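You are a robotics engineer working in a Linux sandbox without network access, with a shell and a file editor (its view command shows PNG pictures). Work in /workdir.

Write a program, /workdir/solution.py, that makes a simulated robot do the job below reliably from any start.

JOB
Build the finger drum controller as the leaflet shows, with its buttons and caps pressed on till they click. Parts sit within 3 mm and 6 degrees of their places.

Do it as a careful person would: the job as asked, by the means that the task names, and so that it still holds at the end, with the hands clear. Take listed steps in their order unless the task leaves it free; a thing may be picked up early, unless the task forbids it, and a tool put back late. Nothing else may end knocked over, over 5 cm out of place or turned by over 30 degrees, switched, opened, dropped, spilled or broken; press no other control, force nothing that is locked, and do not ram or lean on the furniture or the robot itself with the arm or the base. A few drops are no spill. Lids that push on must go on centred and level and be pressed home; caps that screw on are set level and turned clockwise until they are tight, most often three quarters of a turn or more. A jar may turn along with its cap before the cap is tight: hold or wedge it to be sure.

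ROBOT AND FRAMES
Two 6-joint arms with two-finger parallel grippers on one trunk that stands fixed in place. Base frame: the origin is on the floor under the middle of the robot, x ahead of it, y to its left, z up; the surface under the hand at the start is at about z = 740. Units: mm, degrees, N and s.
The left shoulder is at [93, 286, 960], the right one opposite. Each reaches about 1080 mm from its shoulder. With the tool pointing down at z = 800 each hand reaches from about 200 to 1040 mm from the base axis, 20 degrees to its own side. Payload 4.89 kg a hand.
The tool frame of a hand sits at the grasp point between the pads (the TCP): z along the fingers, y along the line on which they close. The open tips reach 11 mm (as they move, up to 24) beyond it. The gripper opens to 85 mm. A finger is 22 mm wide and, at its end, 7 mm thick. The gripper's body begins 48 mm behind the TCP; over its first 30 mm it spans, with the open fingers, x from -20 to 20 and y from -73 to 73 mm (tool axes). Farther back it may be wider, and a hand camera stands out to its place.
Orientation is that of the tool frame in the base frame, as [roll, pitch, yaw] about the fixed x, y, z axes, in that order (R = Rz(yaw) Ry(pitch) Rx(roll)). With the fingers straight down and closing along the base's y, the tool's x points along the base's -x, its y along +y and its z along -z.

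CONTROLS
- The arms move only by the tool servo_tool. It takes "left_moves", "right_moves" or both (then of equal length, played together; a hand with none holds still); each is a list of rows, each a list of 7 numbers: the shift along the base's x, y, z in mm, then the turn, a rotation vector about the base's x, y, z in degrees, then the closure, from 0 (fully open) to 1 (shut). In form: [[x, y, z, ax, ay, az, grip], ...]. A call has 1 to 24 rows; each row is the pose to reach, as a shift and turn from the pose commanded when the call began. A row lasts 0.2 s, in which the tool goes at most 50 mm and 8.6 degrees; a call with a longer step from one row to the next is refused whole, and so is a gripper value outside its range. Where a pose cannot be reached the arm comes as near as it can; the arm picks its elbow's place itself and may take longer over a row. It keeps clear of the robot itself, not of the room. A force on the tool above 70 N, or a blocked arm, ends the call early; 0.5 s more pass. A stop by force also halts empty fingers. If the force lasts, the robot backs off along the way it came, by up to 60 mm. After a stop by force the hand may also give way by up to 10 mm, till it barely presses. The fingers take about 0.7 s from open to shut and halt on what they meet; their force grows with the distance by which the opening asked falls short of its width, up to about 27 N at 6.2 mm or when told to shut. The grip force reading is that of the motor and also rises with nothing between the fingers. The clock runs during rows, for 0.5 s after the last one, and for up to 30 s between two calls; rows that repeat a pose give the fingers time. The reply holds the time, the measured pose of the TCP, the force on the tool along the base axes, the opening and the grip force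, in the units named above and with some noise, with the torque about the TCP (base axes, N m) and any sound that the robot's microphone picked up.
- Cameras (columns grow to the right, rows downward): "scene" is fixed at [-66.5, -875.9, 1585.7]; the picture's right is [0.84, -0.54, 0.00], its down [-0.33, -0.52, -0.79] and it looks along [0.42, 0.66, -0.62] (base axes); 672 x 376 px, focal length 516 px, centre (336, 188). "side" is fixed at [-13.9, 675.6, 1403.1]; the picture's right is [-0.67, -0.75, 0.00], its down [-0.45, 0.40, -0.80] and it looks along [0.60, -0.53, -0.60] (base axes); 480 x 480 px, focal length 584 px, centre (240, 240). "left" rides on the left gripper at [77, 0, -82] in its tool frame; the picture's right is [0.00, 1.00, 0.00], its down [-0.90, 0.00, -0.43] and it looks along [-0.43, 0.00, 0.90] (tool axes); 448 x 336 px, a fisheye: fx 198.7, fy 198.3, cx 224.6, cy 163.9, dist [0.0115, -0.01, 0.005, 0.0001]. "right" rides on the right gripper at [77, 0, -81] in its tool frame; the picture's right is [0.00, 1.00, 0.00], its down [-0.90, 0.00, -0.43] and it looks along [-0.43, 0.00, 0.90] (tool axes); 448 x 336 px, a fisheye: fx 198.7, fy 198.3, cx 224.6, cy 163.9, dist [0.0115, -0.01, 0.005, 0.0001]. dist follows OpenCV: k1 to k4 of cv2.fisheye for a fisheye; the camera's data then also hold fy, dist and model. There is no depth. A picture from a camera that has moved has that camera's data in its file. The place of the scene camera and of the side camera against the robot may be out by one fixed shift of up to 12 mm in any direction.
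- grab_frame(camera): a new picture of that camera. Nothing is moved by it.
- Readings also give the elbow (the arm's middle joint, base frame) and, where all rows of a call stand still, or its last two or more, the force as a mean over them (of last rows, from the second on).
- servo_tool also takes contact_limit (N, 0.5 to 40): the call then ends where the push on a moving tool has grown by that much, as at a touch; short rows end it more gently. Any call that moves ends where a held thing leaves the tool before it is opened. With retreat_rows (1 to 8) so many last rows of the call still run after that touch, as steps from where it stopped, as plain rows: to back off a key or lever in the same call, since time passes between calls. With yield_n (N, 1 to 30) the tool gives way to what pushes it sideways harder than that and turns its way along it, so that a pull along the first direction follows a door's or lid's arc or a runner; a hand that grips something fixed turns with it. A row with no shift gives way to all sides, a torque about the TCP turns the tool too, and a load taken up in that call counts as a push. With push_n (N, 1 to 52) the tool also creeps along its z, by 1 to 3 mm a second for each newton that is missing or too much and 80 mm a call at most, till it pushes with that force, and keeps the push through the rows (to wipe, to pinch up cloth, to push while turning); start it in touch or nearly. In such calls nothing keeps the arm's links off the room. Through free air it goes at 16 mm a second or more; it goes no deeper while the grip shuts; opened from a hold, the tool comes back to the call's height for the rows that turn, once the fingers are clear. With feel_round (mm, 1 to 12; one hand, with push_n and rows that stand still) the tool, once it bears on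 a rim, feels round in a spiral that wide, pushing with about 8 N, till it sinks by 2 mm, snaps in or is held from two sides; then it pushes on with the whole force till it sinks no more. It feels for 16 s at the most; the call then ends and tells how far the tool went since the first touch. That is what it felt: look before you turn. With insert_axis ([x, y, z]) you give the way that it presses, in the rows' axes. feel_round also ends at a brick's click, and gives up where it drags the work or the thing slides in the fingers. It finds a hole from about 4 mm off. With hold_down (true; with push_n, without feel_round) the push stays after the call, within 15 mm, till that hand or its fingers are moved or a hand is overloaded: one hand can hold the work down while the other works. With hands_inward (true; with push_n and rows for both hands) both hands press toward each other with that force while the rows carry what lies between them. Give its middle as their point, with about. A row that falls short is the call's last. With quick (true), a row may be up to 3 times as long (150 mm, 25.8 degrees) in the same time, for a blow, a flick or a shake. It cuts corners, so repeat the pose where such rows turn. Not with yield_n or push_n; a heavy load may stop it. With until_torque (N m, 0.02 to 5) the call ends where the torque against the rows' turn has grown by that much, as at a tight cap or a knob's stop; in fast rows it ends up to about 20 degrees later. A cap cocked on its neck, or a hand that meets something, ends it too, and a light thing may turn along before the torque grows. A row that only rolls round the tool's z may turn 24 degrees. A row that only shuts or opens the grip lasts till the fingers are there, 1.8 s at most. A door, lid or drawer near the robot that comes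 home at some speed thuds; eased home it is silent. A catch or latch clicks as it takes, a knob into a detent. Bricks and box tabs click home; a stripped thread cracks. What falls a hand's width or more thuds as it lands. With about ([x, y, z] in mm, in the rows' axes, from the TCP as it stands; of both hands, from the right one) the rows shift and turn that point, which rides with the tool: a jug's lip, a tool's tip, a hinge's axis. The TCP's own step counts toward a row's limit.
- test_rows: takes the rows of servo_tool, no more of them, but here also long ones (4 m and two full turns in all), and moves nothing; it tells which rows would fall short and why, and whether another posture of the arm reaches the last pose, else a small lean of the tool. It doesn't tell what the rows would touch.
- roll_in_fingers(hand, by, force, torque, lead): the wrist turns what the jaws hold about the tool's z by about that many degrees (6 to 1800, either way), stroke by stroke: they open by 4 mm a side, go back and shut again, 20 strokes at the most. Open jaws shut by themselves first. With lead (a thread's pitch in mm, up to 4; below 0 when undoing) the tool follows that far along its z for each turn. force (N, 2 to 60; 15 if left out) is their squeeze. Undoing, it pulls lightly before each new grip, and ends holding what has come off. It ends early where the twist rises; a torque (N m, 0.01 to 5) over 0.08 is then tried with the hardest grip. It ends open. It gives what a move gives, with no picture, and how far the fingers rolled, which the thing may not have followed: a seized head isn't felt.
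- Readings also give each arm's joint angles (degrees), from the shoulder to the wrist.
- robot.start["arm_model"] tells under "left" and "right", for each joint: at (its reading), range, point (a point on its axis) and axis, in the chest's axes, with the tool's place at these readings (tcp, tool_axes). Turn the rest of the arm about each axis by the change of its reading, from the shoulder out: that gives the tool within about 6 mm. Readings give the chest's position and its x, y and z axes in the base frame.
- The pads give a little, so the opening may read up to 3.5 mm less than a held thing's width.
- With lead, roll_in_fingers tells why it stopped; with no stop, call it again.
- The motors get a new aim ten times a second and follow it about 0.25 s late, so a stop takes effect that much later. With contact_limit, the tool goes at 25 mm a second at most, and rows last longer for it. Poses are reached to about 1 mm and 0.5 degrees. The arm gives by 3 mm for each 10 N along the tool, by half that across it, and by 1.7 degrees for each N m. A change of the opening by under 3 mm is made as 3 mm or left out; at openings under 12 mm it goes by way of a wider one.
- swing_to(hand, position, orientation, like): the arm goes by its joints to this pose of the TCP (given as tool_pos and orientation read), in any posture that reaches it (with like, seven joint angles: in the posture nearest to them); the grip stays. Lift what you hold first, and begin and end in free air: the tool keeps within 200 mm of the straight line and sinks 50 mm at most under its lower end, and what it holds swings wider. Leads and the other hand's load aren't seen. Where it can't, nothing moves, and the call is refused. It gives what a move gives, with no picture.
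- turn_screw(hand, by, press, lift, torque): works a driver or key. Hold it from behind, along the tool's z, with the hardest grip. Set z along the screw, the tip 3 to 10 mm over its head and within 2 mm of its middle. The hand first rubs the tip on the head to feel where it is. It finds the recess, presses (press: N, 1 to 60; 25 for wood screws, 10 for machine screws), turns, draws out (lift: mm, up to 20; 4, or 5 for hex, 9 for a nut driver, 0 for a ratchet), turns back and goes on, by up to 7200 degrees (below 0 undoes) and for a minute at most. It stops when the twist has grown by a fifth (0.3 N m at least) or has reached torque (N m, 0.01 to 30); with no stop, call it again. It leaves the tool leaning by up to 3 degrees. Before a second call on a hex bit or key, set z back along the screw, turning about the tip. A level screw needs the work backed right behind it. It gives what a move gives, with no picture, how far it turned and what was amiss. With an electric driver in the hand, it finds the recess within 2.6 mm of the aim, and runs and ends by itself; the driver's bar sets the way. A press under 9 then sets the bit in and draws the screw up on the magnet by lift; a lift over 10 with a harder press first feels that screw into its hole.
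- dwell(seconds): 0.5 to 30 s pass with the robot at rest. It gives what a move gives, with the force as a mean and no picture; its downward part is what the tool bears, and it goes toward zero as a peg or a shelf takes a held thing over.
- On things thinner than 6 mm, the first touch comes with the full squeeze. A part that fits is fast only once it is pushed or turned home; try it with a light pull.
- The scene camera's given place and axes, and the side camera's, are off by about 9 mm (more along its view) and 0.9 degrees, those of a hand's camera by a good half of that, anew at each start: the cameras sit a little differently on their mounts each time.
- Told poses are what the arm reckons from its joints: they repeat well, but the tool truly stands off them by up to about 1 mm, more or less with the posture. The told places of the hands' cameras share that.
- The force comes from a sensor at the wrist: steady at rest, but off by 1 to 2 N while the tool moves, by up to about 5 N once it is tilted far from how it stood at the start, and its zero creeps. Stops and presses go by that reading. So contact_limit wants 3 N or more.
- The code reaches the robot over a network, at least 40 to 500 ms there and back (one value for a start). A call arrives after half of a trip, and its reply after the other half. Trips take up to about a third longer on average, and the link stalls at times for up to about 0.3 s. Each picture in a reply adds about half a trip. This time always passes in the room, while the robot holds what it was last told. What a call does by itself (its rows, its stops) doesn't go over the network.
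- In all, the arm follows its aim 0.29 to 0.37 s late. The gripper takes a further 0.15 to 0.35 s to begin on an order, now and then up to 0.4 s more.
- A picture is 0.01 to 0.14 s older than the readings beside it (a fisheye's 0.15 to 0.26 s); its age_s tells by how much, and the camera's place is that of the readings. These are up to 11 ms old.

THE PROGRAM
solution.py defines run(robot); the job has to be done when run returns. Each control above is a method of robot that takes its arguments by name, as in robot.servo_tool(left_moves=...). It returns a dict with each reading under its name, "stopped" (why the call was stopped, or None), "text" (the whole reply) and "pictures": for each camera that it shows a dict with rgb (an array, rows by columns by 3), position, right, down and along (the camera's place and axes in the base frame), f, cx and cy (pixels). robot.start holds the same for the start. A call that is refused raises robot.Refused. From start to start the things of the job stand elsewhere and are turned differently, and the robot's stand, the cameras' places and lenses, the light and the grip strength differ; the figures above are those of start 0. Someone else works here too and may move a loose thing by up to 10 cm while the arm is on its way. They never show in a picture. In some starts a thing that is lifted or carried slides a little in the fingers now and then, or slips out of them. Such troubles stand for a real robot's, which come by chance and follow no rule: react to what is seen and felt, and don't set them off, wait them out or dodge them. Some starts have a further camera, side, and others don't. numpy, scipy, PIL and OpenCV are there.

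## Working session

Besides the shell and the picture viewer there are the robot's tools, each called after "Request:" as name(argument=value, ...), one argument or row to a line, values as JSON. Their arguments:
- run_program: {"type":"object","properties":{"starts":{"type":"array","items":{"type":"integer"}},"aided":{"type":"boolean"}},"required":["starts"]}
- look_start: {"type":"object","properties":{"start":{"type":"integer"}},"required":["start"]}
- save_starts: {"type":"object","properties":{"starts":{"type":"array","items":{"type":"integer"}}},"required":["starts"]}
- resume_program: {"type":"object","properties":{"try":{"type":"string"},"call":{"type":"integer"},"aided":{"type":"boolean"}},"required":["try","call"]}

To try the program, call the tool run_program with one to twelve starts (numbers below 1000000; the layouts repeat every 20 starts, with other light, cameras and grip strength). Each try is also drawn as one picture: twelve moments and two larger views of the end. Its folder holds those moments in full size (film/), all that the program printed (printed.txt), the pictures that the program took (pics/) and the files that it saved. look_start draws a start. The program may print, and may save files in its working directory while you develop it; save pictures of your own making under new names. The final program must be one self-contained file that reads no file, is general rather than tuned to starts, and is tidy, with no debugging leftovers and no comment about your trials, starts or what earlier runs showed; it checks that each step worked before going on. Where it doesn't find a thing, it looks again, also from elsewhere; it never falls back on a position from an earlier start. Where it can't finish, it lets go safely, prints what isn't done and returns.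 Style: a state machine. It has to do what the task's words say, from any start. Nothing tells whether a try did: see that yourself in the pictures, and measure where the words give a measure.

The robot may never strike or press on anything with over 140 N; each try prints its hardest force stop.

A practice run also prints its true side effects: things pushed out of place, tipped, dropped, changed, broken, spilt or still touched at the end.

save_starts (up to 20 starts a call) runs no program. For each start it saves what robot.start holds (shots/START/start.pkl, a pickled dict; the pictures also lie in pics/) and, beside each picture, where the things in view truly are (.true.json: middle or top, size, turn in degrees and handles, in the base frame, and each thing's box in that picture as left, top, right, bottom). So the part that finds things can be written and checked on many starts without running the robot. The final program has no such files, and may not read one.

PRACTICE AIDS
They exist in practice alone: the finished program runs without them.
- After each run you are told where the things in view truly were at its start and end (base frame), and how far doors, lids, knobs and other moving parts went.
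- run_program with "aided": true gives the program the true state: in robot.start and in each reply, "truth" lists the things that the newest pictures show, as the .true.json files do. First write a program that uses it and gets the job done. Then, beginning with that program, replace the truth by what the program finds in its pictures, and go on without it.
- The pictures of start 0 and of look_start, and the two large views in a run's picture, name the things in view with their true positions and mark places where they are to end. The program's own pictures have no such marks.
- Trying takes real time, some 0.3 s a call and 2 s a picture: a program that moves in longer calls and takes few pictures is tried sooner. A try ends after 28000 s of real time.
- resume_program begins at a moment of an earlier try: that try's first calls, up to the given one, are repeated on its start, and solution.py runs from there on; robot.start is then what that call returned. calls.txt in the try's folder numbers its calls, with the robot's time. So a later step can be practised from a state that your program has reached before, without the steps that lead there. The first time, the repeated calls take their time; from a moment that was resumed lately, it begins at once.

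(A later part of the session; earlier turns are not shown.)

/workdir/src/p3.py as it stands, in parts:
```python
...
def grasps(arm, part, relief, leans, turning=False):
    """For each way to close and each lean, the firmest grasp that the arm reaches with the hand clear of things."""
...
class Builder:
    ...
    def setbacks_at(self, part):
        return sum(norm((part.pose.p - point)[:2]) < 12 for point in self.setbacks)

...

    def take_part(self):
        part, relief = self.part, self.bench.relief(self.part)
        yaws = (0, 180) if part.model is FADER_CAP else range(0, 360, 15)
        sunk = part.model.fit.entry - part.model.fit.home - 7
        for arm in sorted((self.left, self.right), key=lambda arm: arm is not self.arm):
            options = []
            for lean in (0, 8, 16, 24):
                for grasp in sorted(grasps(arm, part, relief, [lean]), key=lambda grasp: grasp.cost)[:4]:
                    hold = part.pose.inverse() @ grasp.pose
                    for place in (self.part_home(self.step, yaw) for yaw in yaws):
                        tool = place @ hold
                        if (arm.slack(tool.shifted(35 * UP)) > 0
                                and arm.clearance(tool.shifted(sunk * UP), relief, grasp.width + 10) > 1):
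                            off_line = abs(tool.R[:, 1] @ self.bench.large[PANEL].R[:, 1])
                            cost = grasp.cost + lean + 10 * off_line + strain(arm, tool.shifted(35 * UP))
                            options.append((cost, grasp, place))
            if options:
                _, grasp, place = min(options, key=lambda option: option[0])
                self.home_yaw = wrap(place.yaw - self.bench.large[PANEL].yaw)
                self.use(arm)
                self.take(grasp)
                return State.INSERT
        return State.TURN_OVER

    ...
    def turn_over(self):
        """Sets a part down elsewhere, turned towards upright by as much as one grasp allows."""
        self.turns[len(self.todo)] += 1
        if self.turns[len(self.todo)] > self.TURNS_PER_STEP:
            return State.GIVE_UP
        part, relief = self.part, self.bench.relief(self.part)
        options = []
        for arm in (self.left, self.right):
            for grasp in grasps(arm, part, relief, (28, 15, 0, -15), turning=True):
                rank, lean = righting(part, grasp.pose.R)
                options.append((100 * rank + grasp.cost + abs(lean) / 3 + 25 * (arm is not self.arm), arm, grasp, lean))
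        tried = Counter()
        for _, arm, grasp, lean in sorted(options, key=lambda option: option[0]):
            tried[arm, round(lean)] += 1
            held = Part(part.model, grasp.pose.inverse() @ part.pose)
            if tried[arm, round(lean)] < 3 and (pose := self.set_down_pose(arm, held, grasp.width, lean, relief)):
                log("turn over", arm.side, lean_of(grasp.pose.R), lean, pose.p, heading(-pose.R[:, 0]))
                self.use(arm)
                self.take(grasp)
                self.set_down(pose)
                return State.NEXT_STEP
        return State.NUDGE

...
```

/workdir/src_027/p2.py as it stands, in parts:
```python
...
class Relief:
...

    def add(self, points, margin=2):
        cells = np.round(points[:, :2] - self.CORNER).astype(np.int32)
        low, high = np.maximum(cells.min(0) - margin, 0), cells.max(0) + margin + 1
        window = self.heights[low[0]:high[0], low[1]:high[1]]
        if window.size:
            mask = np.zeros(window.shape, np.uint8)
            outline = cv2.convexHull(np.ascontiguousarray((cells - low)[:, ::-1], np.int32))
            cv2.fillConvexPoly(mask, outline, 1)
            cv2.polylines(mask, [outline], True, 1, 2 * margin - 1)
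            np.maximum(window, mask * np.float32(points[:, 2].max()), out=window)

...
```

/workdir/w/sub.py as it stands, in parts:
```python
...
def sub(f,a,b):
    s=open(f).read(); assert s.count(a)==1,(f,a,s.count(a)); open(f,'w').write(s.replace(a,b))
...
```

View /workdir/w/m.png

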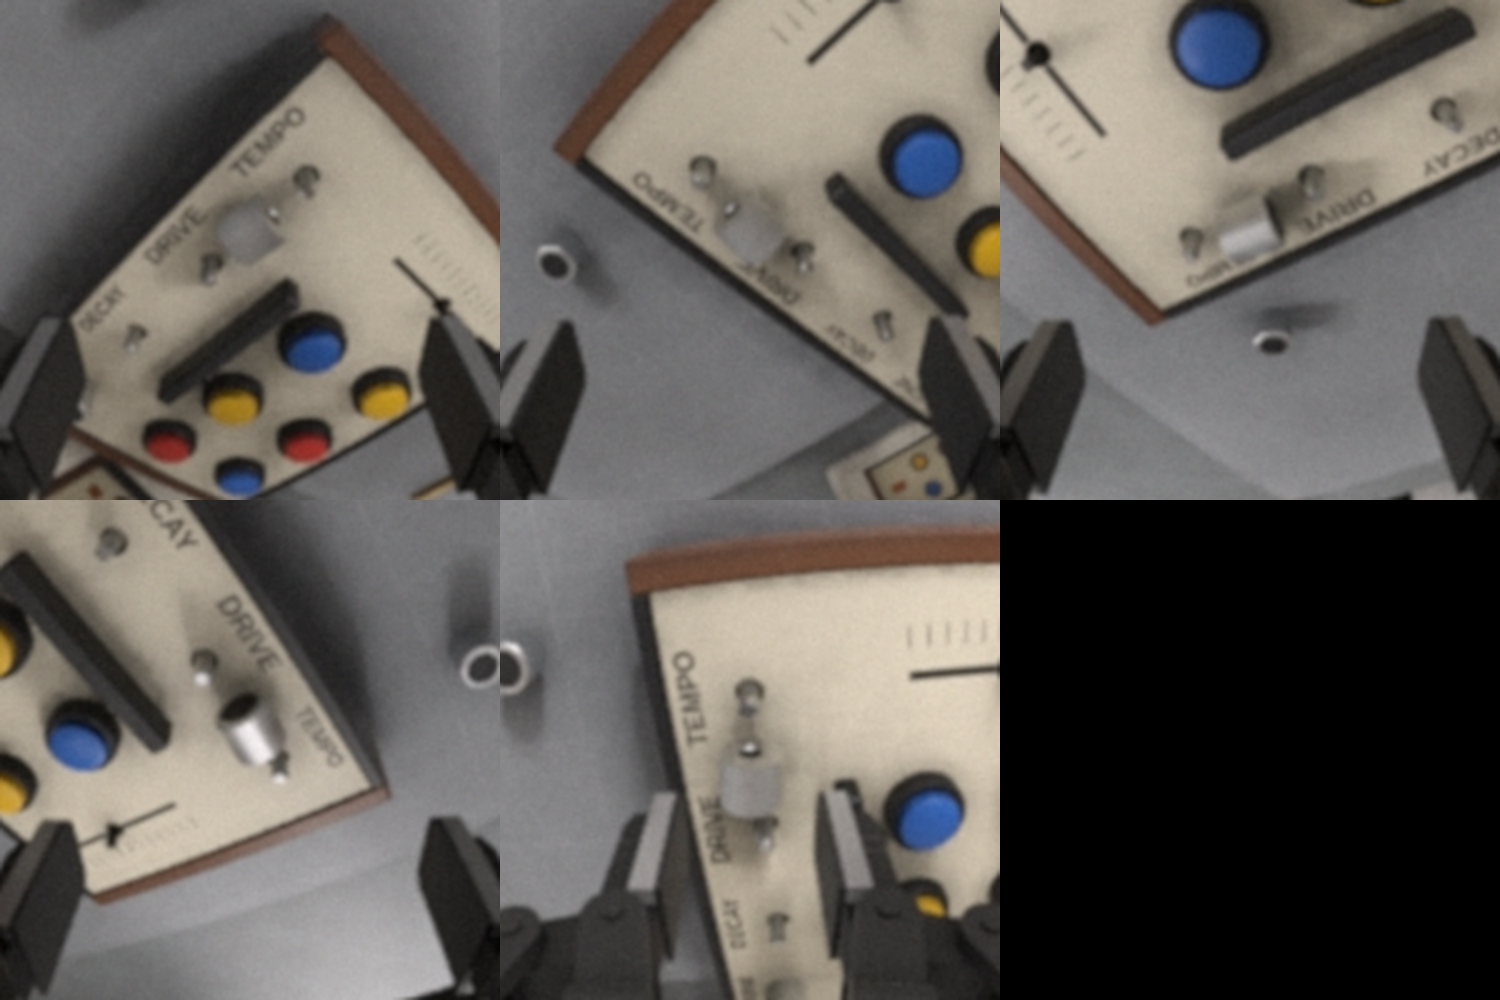

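```bash
cd /workdir && cat w/mkresume.py src/dev.py mk.sh; cat > w/e.py <<'E'
from sub import *
sub(p2,'''    def add(self, points, margin=2):''','''    def widened(self, by):
        """The same, with everything this much wider on all sides."""
        relief = copy(self)
        relief.heights = cv2.dilate(self.heights, np.ones((2 * by + 1, 2 * by + 1), np.uint8))
        return relief

    def add(self, points, margin=2):''')
sub(p3,'''    def take_part(self):
        part, relief = self.part, self.bench.relief(self.part)
''','''    def surroundings(self):
        """What stands round the chosen part; each setback there makes the fingers keep further from it."""
        return self.bench.relief(self.part).widened(2 * self.setbacks_at(self.part))

    def take_part(self):
        part, relief, around = self.part, self.bench.relief(self.part), self.surroundings()
''')
sub(p3,'sorted(grasps(arm, part, relief, [lean]), key','sorted(grasps(arm, part, around, [lean]), key')
sub(p3,'''            for grasp in grasps(arm, part, relief, (28, 15, 0, -15), turning=True):''','''            for grasp in grasps(arm, part, self.surroundings(), (28, 15, 0, -15), turning=True):''')
E
cd w && python3 e.py && cd .. && sh mk.sh; grep -n "TURN_OVER\|RECOVER\|INSPECT" runs/027_start67/log.txt | sed -n '/#3[0-5][0-9]/p'
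```

```text
"""python3 w/mkresume.py <run> <call>: appends the saved builder state to solution.py (dev only)"""
import sys,pickle,glob,base64
d=pickle.load(open(glob.glob(f'/workdir/runs/{sys.argv[1]}*')[0]+'/states.pkl','rb'))[int(sys.argv[2])]
for k,a in d['arms'].items(): d['arms'][k]=a[:4]+({kk:v for kk,v in a[4].items() if kk not in('truth','text')},a[5])
st=pickle.load(open(glob.glob(f'/workdir/runs/{sys.argv[1]}*')[0]+'/rec.pkl','rb'))[0]; d['extra']={k:st[k] for k in ('arm_model','chest axes','chest position')}
d['loose']=[x for x in d['loose']]
open('/workdir/solution.py','a').write(f"\n_RESUME={base64.b64encode(pickle.dumps(d))!r}\n")


# ---- development only
import pickle, time, random
np.set_printoptions(suppress=True, linewidth=200, precision=2)
_REC = []
_DROP_SHEET, _DROP_PART = 0.15, 0.22
def log(*a):
    print(" ", *[("%.2f" % x if isinstance(x, (float, np.floating)) else x) for x in a], file=_LOG, flush=True)
class _Rec:
    def __init__(s, r):
        s.r = r; s.start = r.start; s.Refused = r.Refused; s.n = 0; s.state = None; s.done = set()
        s.rng = random.Random(int(r.start['pictures']['left']['rgb'].sum()))
    def raw(s, name, **kw):
        s.n += 1
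        r = getattr(s.r, name)(**kw); _REC.append((name, kw, r))
        ex = [l[:160] for l in r['text'].split('\n') if not l.startswith(('left_', 'right_', 'chest', 't:', 'stops so', 'left joints', 'right joints')) and name != 'grab_frame']
        if ex:
            h = 'left' if 'left_moves' in kw else 'right'
            log('   #%d' % s.n, r[h + '_tool_pos'], r[h + '_wrist_force'], r[h + '_opening'], *['TOUCH' if 'changed by as much' in l else l for l in ex])
        return r
    def __getattr__(s, name):
        def f(**kw):
            b = s.b; key = b.arm.side + '_moves'
            if b.arm.load and list(kw) == [key] and len(kw[key]) > 6 and s.state in ('INSERT', 'SEAT_SHEET') and len(b.todo) not in s.done:
                s.done.add(len(b.todo)); rows = kw[key]
                if s.rng.random() < (_DROP_SHEET if s.state == 'SEAT_SHEET' else _DROP_PART):
                    k = max(s.rng.randrange(len(rows) - 2), s.rng.randrange(len(rows) - 2)); g = 1 - (b.grasp.width + 8) / 85
                    rows = rows[:k] + [r[:6] + [g] for r in rows[k:k + 3]]
                    log('   INJECTED DROP at row', k, 'of', len(kw[key]))
                    s.raw(name, **{key: rows})
                    r = s.raw(name, **{key: [[0, 0, 0, 0, 0, 0, g], [0, 0, 10, 0, 0, 0, g], [0, 0, 20, 0, 0, 0, 1], [0, 0, 20, 0, 0, 0, 1], [0, 0, 20, 0, 0, 0, 1], [0, 0, 20, 0, 0, 0, 1]]})
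                    _REC[-1] = (name, _REC[-1][1], dict(r, stopped='injected drop')); _REC[-2] = ('skip', *_REC[-2][1:])
                    return _REC[-1][2]
            return s.raw(name, **kw)
        return f
def run(robot):
    global _LOG
    _LOG = open('log.txt', 'w')
    if _RESUME: return _resume(robot)
    rec = _Rec(robot); b = rec.b = Builder(rec); _go(robot, rec, b)
_RESUME = None
def _resume(robot):
    import base64
    d = pickle.loads(base64.b64decode(_RESUME))
    start = dict(robot.start); start['pictures'] = {h: robot.grab_frame(camera=h)['pictures'][h] for h in ('left', 'right')}
    for k, v in d['extra'].items(): start.setdefault(k, v)
    class R:
        Refused = robot.Refused
        def __getattr__(s, n): return getattr(robot, n)
    r = R(); r.start = start; rec = _Rec(r); b = rec.b = Builder(rec); bn = b.bench
    M = {m.name: m for m in [CASE, PANEL, CIRCUIT, BOARD] + SMALL_PARTS}; P = lambda p: p and Pose(*p)
    bn.board_z, bn.board, bn.rails = d['board_z'], P(d['board']), P(d['rails'])
    bn.large = {M[k]: P(v) for k, v in d['large'].items()}
    bn.loose = [Part(M[k], P(v)) for k, v in d['loose']]; bn.mounted = [Part(M[k], P(v)) for k, v in d['mounted']]
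    b.todo = b.todo[len(b.todo) - d['todo']:]
    for a in (b.left, b.right):
        aim, pl, a.mount.offset, a.mount.balance, a.reading, a.closure = d['arms'][a.side]; a.aim = P(aim); a.mount.place = P(pl)
    b.arm = getattr(b, d['arm']); b.calibrated = {b.left, b.right}
    b.find_kit = b.next_step
    _go(r, rec, b)
def _go(robot, rec, b):
    t0 = time.process_time()
    for st in State:
        def wrapf(f, nm):
            def g():
                rec.state = nm
                if nm != 'NEXT_STEP': log('== %s #%d cpu %.0f' % (nm, rec.n, time.process_time() - t0))
                if nm in ('INSPECT', 'TURN_OVER', 'TAKE_PART', 'TAKE_SHEET', 'SEARCH'): _STATES[rec.n] = _dump(b)
                try: return f()
                except Exception as e: log('!!!!', repr(e)); raise
            return g
        if st is not State.END: setattr(b, st.name.lower(), wrapf(getattr(b, st.name.lower()), st.name))
    try: b.run()
    finally:
        pickle.dump((robot.start, _REC), open('rec.pkl', 'wb')); pickle.dump(_STATES, open('states.pkl', 'wb'))
_STATES = {}
def _dump(b):
    def P(p): return None if p is None else (p.p, p.R)
    bn = b.bench
    return dict(board_z=bn.board_z, board=P(bn.board), rails=P(bn.rails), large={m.name: P(p) for m, p in bn.large.items()},
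      loose=[(p.model.name, P(p.pose)) for p in bn.loose], mounted=[(p.model.name, P(p.pose)) for p in bn.mounted],
      part=b.part and (b.part.model.name, P(b.part.pose)), todo=len(b.todo),
      arms={a.side: (P(a.aim), P(a.mount.place), a.mount.offset, a.mount.balance, {k: v for k, v in a.reading.items() if k != 'pictures'}, a.closure) for a in (b.left, b.right)}, arm=b.arm.side)
cd /workdir; cat src/p1.py src/p2.py src/p3.py src/dev.py > solution.py; python3 -c "import ast;ast.parse(open('solution.py').read())"; wc -l solution.py
1887 solution.py
196:  == INSPECT #306 cpu 115
206:  == RECOVER #318 cpu 118
216:  == INSPECT #327 cpu 121
223:  == TURN_OVER #337 cpu 126
228:  == RECOVER #341 cpu 127
229:  == INSPECT #343 cpu 127
234:  == TURN_OVER #352 cpu 131
239:  == RECOVER #356 cpu 132
240:  == INSPECT #358 cpu 132
```

```bash
cd /workdir && sed -i 's/^_DROP_SHEET, _DROP_PART = .*/_DROP_SHEET, _DROP_PART = 0.0, 0.0/' src/dev.py && sh mk.sh && python3 w/mkresume.py 027_start67 327 && sed -n 325,332p runs/027_start67/calls.txt | cut -c1-150; wc -l runs/027_start67/calls.txt
```

```text
1887 solution.py
325 678.7 s servo_tool
326 681.0 s servo_tool
327 681.1 s grab_frame
328 688.1 s servo_tool
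329 689.8 s servo_tool
330 689.9 s grab_frame
331 693.5 s servo_tool
332 693.5 s grab_frame
462 runs/027_start67/calls.txt
```

Request:
resume_program(
  try="027_start67",
  call=327,
)

```text
start 67: the program ran to its end; ended at 1042 s after 166 calls; force stops 0; side effects: none; picture: runs/028_start67/film.png
truly, at the start (base frame, mm): controller case middle [792.0, -4.0, 766.0], turned 180.0 degrees; green circuit board middle [793.0, -237.0, 766.0], turned -90.0 degrees; cream top panel middle [788.0, 290.0, 765.0], turned -90.0 degrees; red arcade button middle [531.0, 204.0, 753.0], turned -17.0 degrees; yellow arcade button middle [548.0, 399.0, 753.0], turned 118.0 degrees; blue arcade button middle [634.0, 123.0, 762.0], turned 35.0 degrees; blue arcade button middle [589.0, 284.0, 762.0], turned 139.0 degrees; red arcade button middle [507.0, 142.0, 753.0], turned -170.0 degrees; yellow arcade button middle [719.0, 121.0, 762.0], turned 176.0 degrees; silver encoder cap middle [496.0, -80.0, 748.0], turned 109.0 degrees; silver encoder cap middle [650.0, -51.0, 757.0], turned -110.0 degrees; silver encoder cap middle [592.0, -225.0, 757.0], turned 146.0 degrees; silver encoder cap middle [645.0, -253.0, 757.0], turned -47.0 degrees; orange fader cap middle [583.0, -385.0, 747.0], turned -139.0 degrees; grey project board middle [743.0, 25.0, 748.0], turned -90.0 degrees
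truly, at the end (base frame, mm): controller case middle [792.0, -5.0, 766.0], turned 180.0 degrees; green circuit board middle [791.0, -5.0, 776.0], turned 180.0 degrees; cream top panel middle [791.0, -4.0, 786.0], turned 180.0 degrees; red arcade button middle [815.0, 45.0, 780.0], turned -88.0 degrees; yellow arcade button middle [767.0, 46.0, 780.0], turned 28.0 degrees; blue arcade button middle [767.0, -2.0, 780.0], turned -32.0 degrees; blue arcade button middle [863.0, 45.0, 780.0], turned 48.0 degrees; red arcade button middle [863.0, -3.0, 780.0], turned 123.0 degrees; yellow arcade button middle [815.0, -3.0, 780.0], turned 104.0 degrees; silver encoder cap middle [719.0, -57.0, 792.0], turned 178.0 degrees; silver encoder cap middle [815.0, -57.0, 791.0], turned 157.0 degrees; silver encoder cap middle [767.0, -57.0, 791.0], turned -114.0 degrees; silver encoder cap middle [863.0, -57.0, 791.0], turned 30.0 degrees; orange fader cap middle [719.0, 26.0, 790.0], turned 180.0 degrees
truly, parts that move: cooler swing button slides from 0 (shut) to 1 (open) mm: -0 at the start, -0 to -0 on the way, -0 at the end; cooler cool button slides from 0 (shut) to 1 (open) mm: -0 at the start, -0 to -0 on the way, -0 at the end; seventh cooler louvre turns from 0 (shut) to 35 (open) degrees: 0 at the start, 0 to 0 on the way, 0 at the end
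TURN_OVER: the fingers met something over the encoder cap
The controller is built.
```

```bash
cd /workdir && sed -n 1,30p runs/028_start67/log.txt | cut -c1-140; cp -r src src_028; cat final.py; python3 final.py; wc -l solution.py; grep -n "log(\|pickle\|open(\|truth\|_DROP" solution.py
```

```text
  == FIND_KIT #0 cpu 0
  == INSPECT #0 cpu 0
     found encoder cap [740. -60. 790.] 90.00 0.16 2
     found encoder cap [741. -59. 790.] 90.00 0.28 4
  refine 0.37 0.39 10.00 [-0.26  0.07 -1.2 ]
  inspect encoder cap [741.47 -59.13 789.92] 90.00 85.50
  == TURN_OVER #11 cpu 5
  turn over right -0.00 -0.00 [626.24  83.39 776.91] -105.00
  take 19 33 1.23 [-0.22  0.21  0.  ] 0.24
     #15 [742.0, -58.3, 812.1] [0.3, -0.3, -0.1] 32.80 TOUCH
  !!!! Fault('the fingers met something over the encoder cap')
  == RECOVER #15 cpu 6
  == INSPECT #17 cpu 6
     found encoder cap [741. -59. 790.] 90.00 0.17 2
     found encoder cap [741. -59. 790.] 90.00 0.28 4
  refine 0.38 0.38 6.00 [ 0.07 -0.05  0.  ]
  inspect encoder cap [741.36 -59.33 789.92] 90.00 84.00
  == TURN_OVER #26 cpu 10
  turn over right -0.00 -0.00 [626.24  83.39 776.91] -105.00
  take 19 27 13.33 [0.18 0.45 0.  ] 0.28
  hold [ 0.69 -0.28 19.08] 18.40
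  == INSPECT #37 cpu 16
     found encoder cap [627.  83. 758.] 90.00 0.42 2
     found encoder cap [627.  83. 758.] 90.00 0.43 4
  refine 0.49 0.49 4.00 [-0.08 -0.15  0.  ]
  inspect encoder cap [626.71  83.22 757.8 ] 90.00 -16.50
  == TURN_OVER #46 cpu 21
  turn over right 28.00 -62.00 [529.2   28.07 762.18] 15.00
  take 19 33 28.30 [-0.02  1.11  0.  ] 0.42
  hold [-3.43  0.46 22.89] 18.40
"""builds the clean solution.py from src/p1..p3 (no dev code, no log statements)"""
import ast,sys
text=''.join(open(f'/workdir/src/{n}.py').read() for n in ('p1','p2','p3'))
tree=ast.parse(text); drop=set()
for node in ast.walk(tree):
    if isinstance(node,ast.Expr) and isinstance(node.value,ast.Call) and getattr(node.value.func,'id','')=='log':
        drop|=set(range(node.lineno,node.end_lineno+1))
lines=[l for i,l in enumerate(text.splitlines(),1) if i not in drop]
text='\n'.join(lines)+'\n'; tree=ast.parse(text)
for i,l in enumerate(lines,1):
    if len(l)>120: print('long',i,len(l),l.strip()[:60])
for f in ast.walk(tree):
    if isinstance(f,ast.FunctionDef):
        st={};ld=set()
        for n in ast.walk(f):
            if isinstance(n,ast.Name):
                if isinstance(n.ctx,ast.Store): st[n.id]=n.lineno
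                else: ld.add(n.id)
        for a in f.args.args: st[a.arg]=f.lineno
        for k,v in st.items():
            if k not in ld and k not in('_','self'): print('unused',f.name,k,v)
names={n.id for n in ast.walk(tree) if isinstance(n,ast.Name) and isinstance(n.ctx,ast.Load)}|{n.attr for n in ast.walk(tree) if isinstance(n,ast.Attribute) and isinstance(n.ctx,ast.Load)}
states={t.id.lower() for c in tree.body if getattr(c,'name','')=='State' for a in c.body if isinstance(a,ast.Assign) for t in a.targets}
for n in ast.walk(tree):
    if isinstance(n,(ast.FunctionDef,ast.ClassDef)) and n.name not in names|states and not n.name.startswith('__'): print('never used',n.name)
    if isinstance(n,ast.Attribute) and isinstance(n.ctx,ast.Store) and n.attr not in names: print('attr never read',n.attr)
for n in tree.body:
    if isinstance(n,ast.Assign):
        for t in ast.walk(n):
            if isinstance(t,ast.Name) and isinstance(t.ctx,ast.Store) and t.id not in names: print('global never used',t.id)
    if isinstance(n,(ast.Import,ast.ImportFrom)):
        for a in n.names:
            if (a.asname or a.name) not in names: print('import never used',a.name)
open(sys.argv[1] if len(sys.argv)>1 else '/workdir/solution.py','w').write(text); print(len(lines),'lines')
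1778 lines
1778 solution.py
742:            strength, direction = edge_field(np.log(blur(rgb.mean(2), 0.8) + 10))
```

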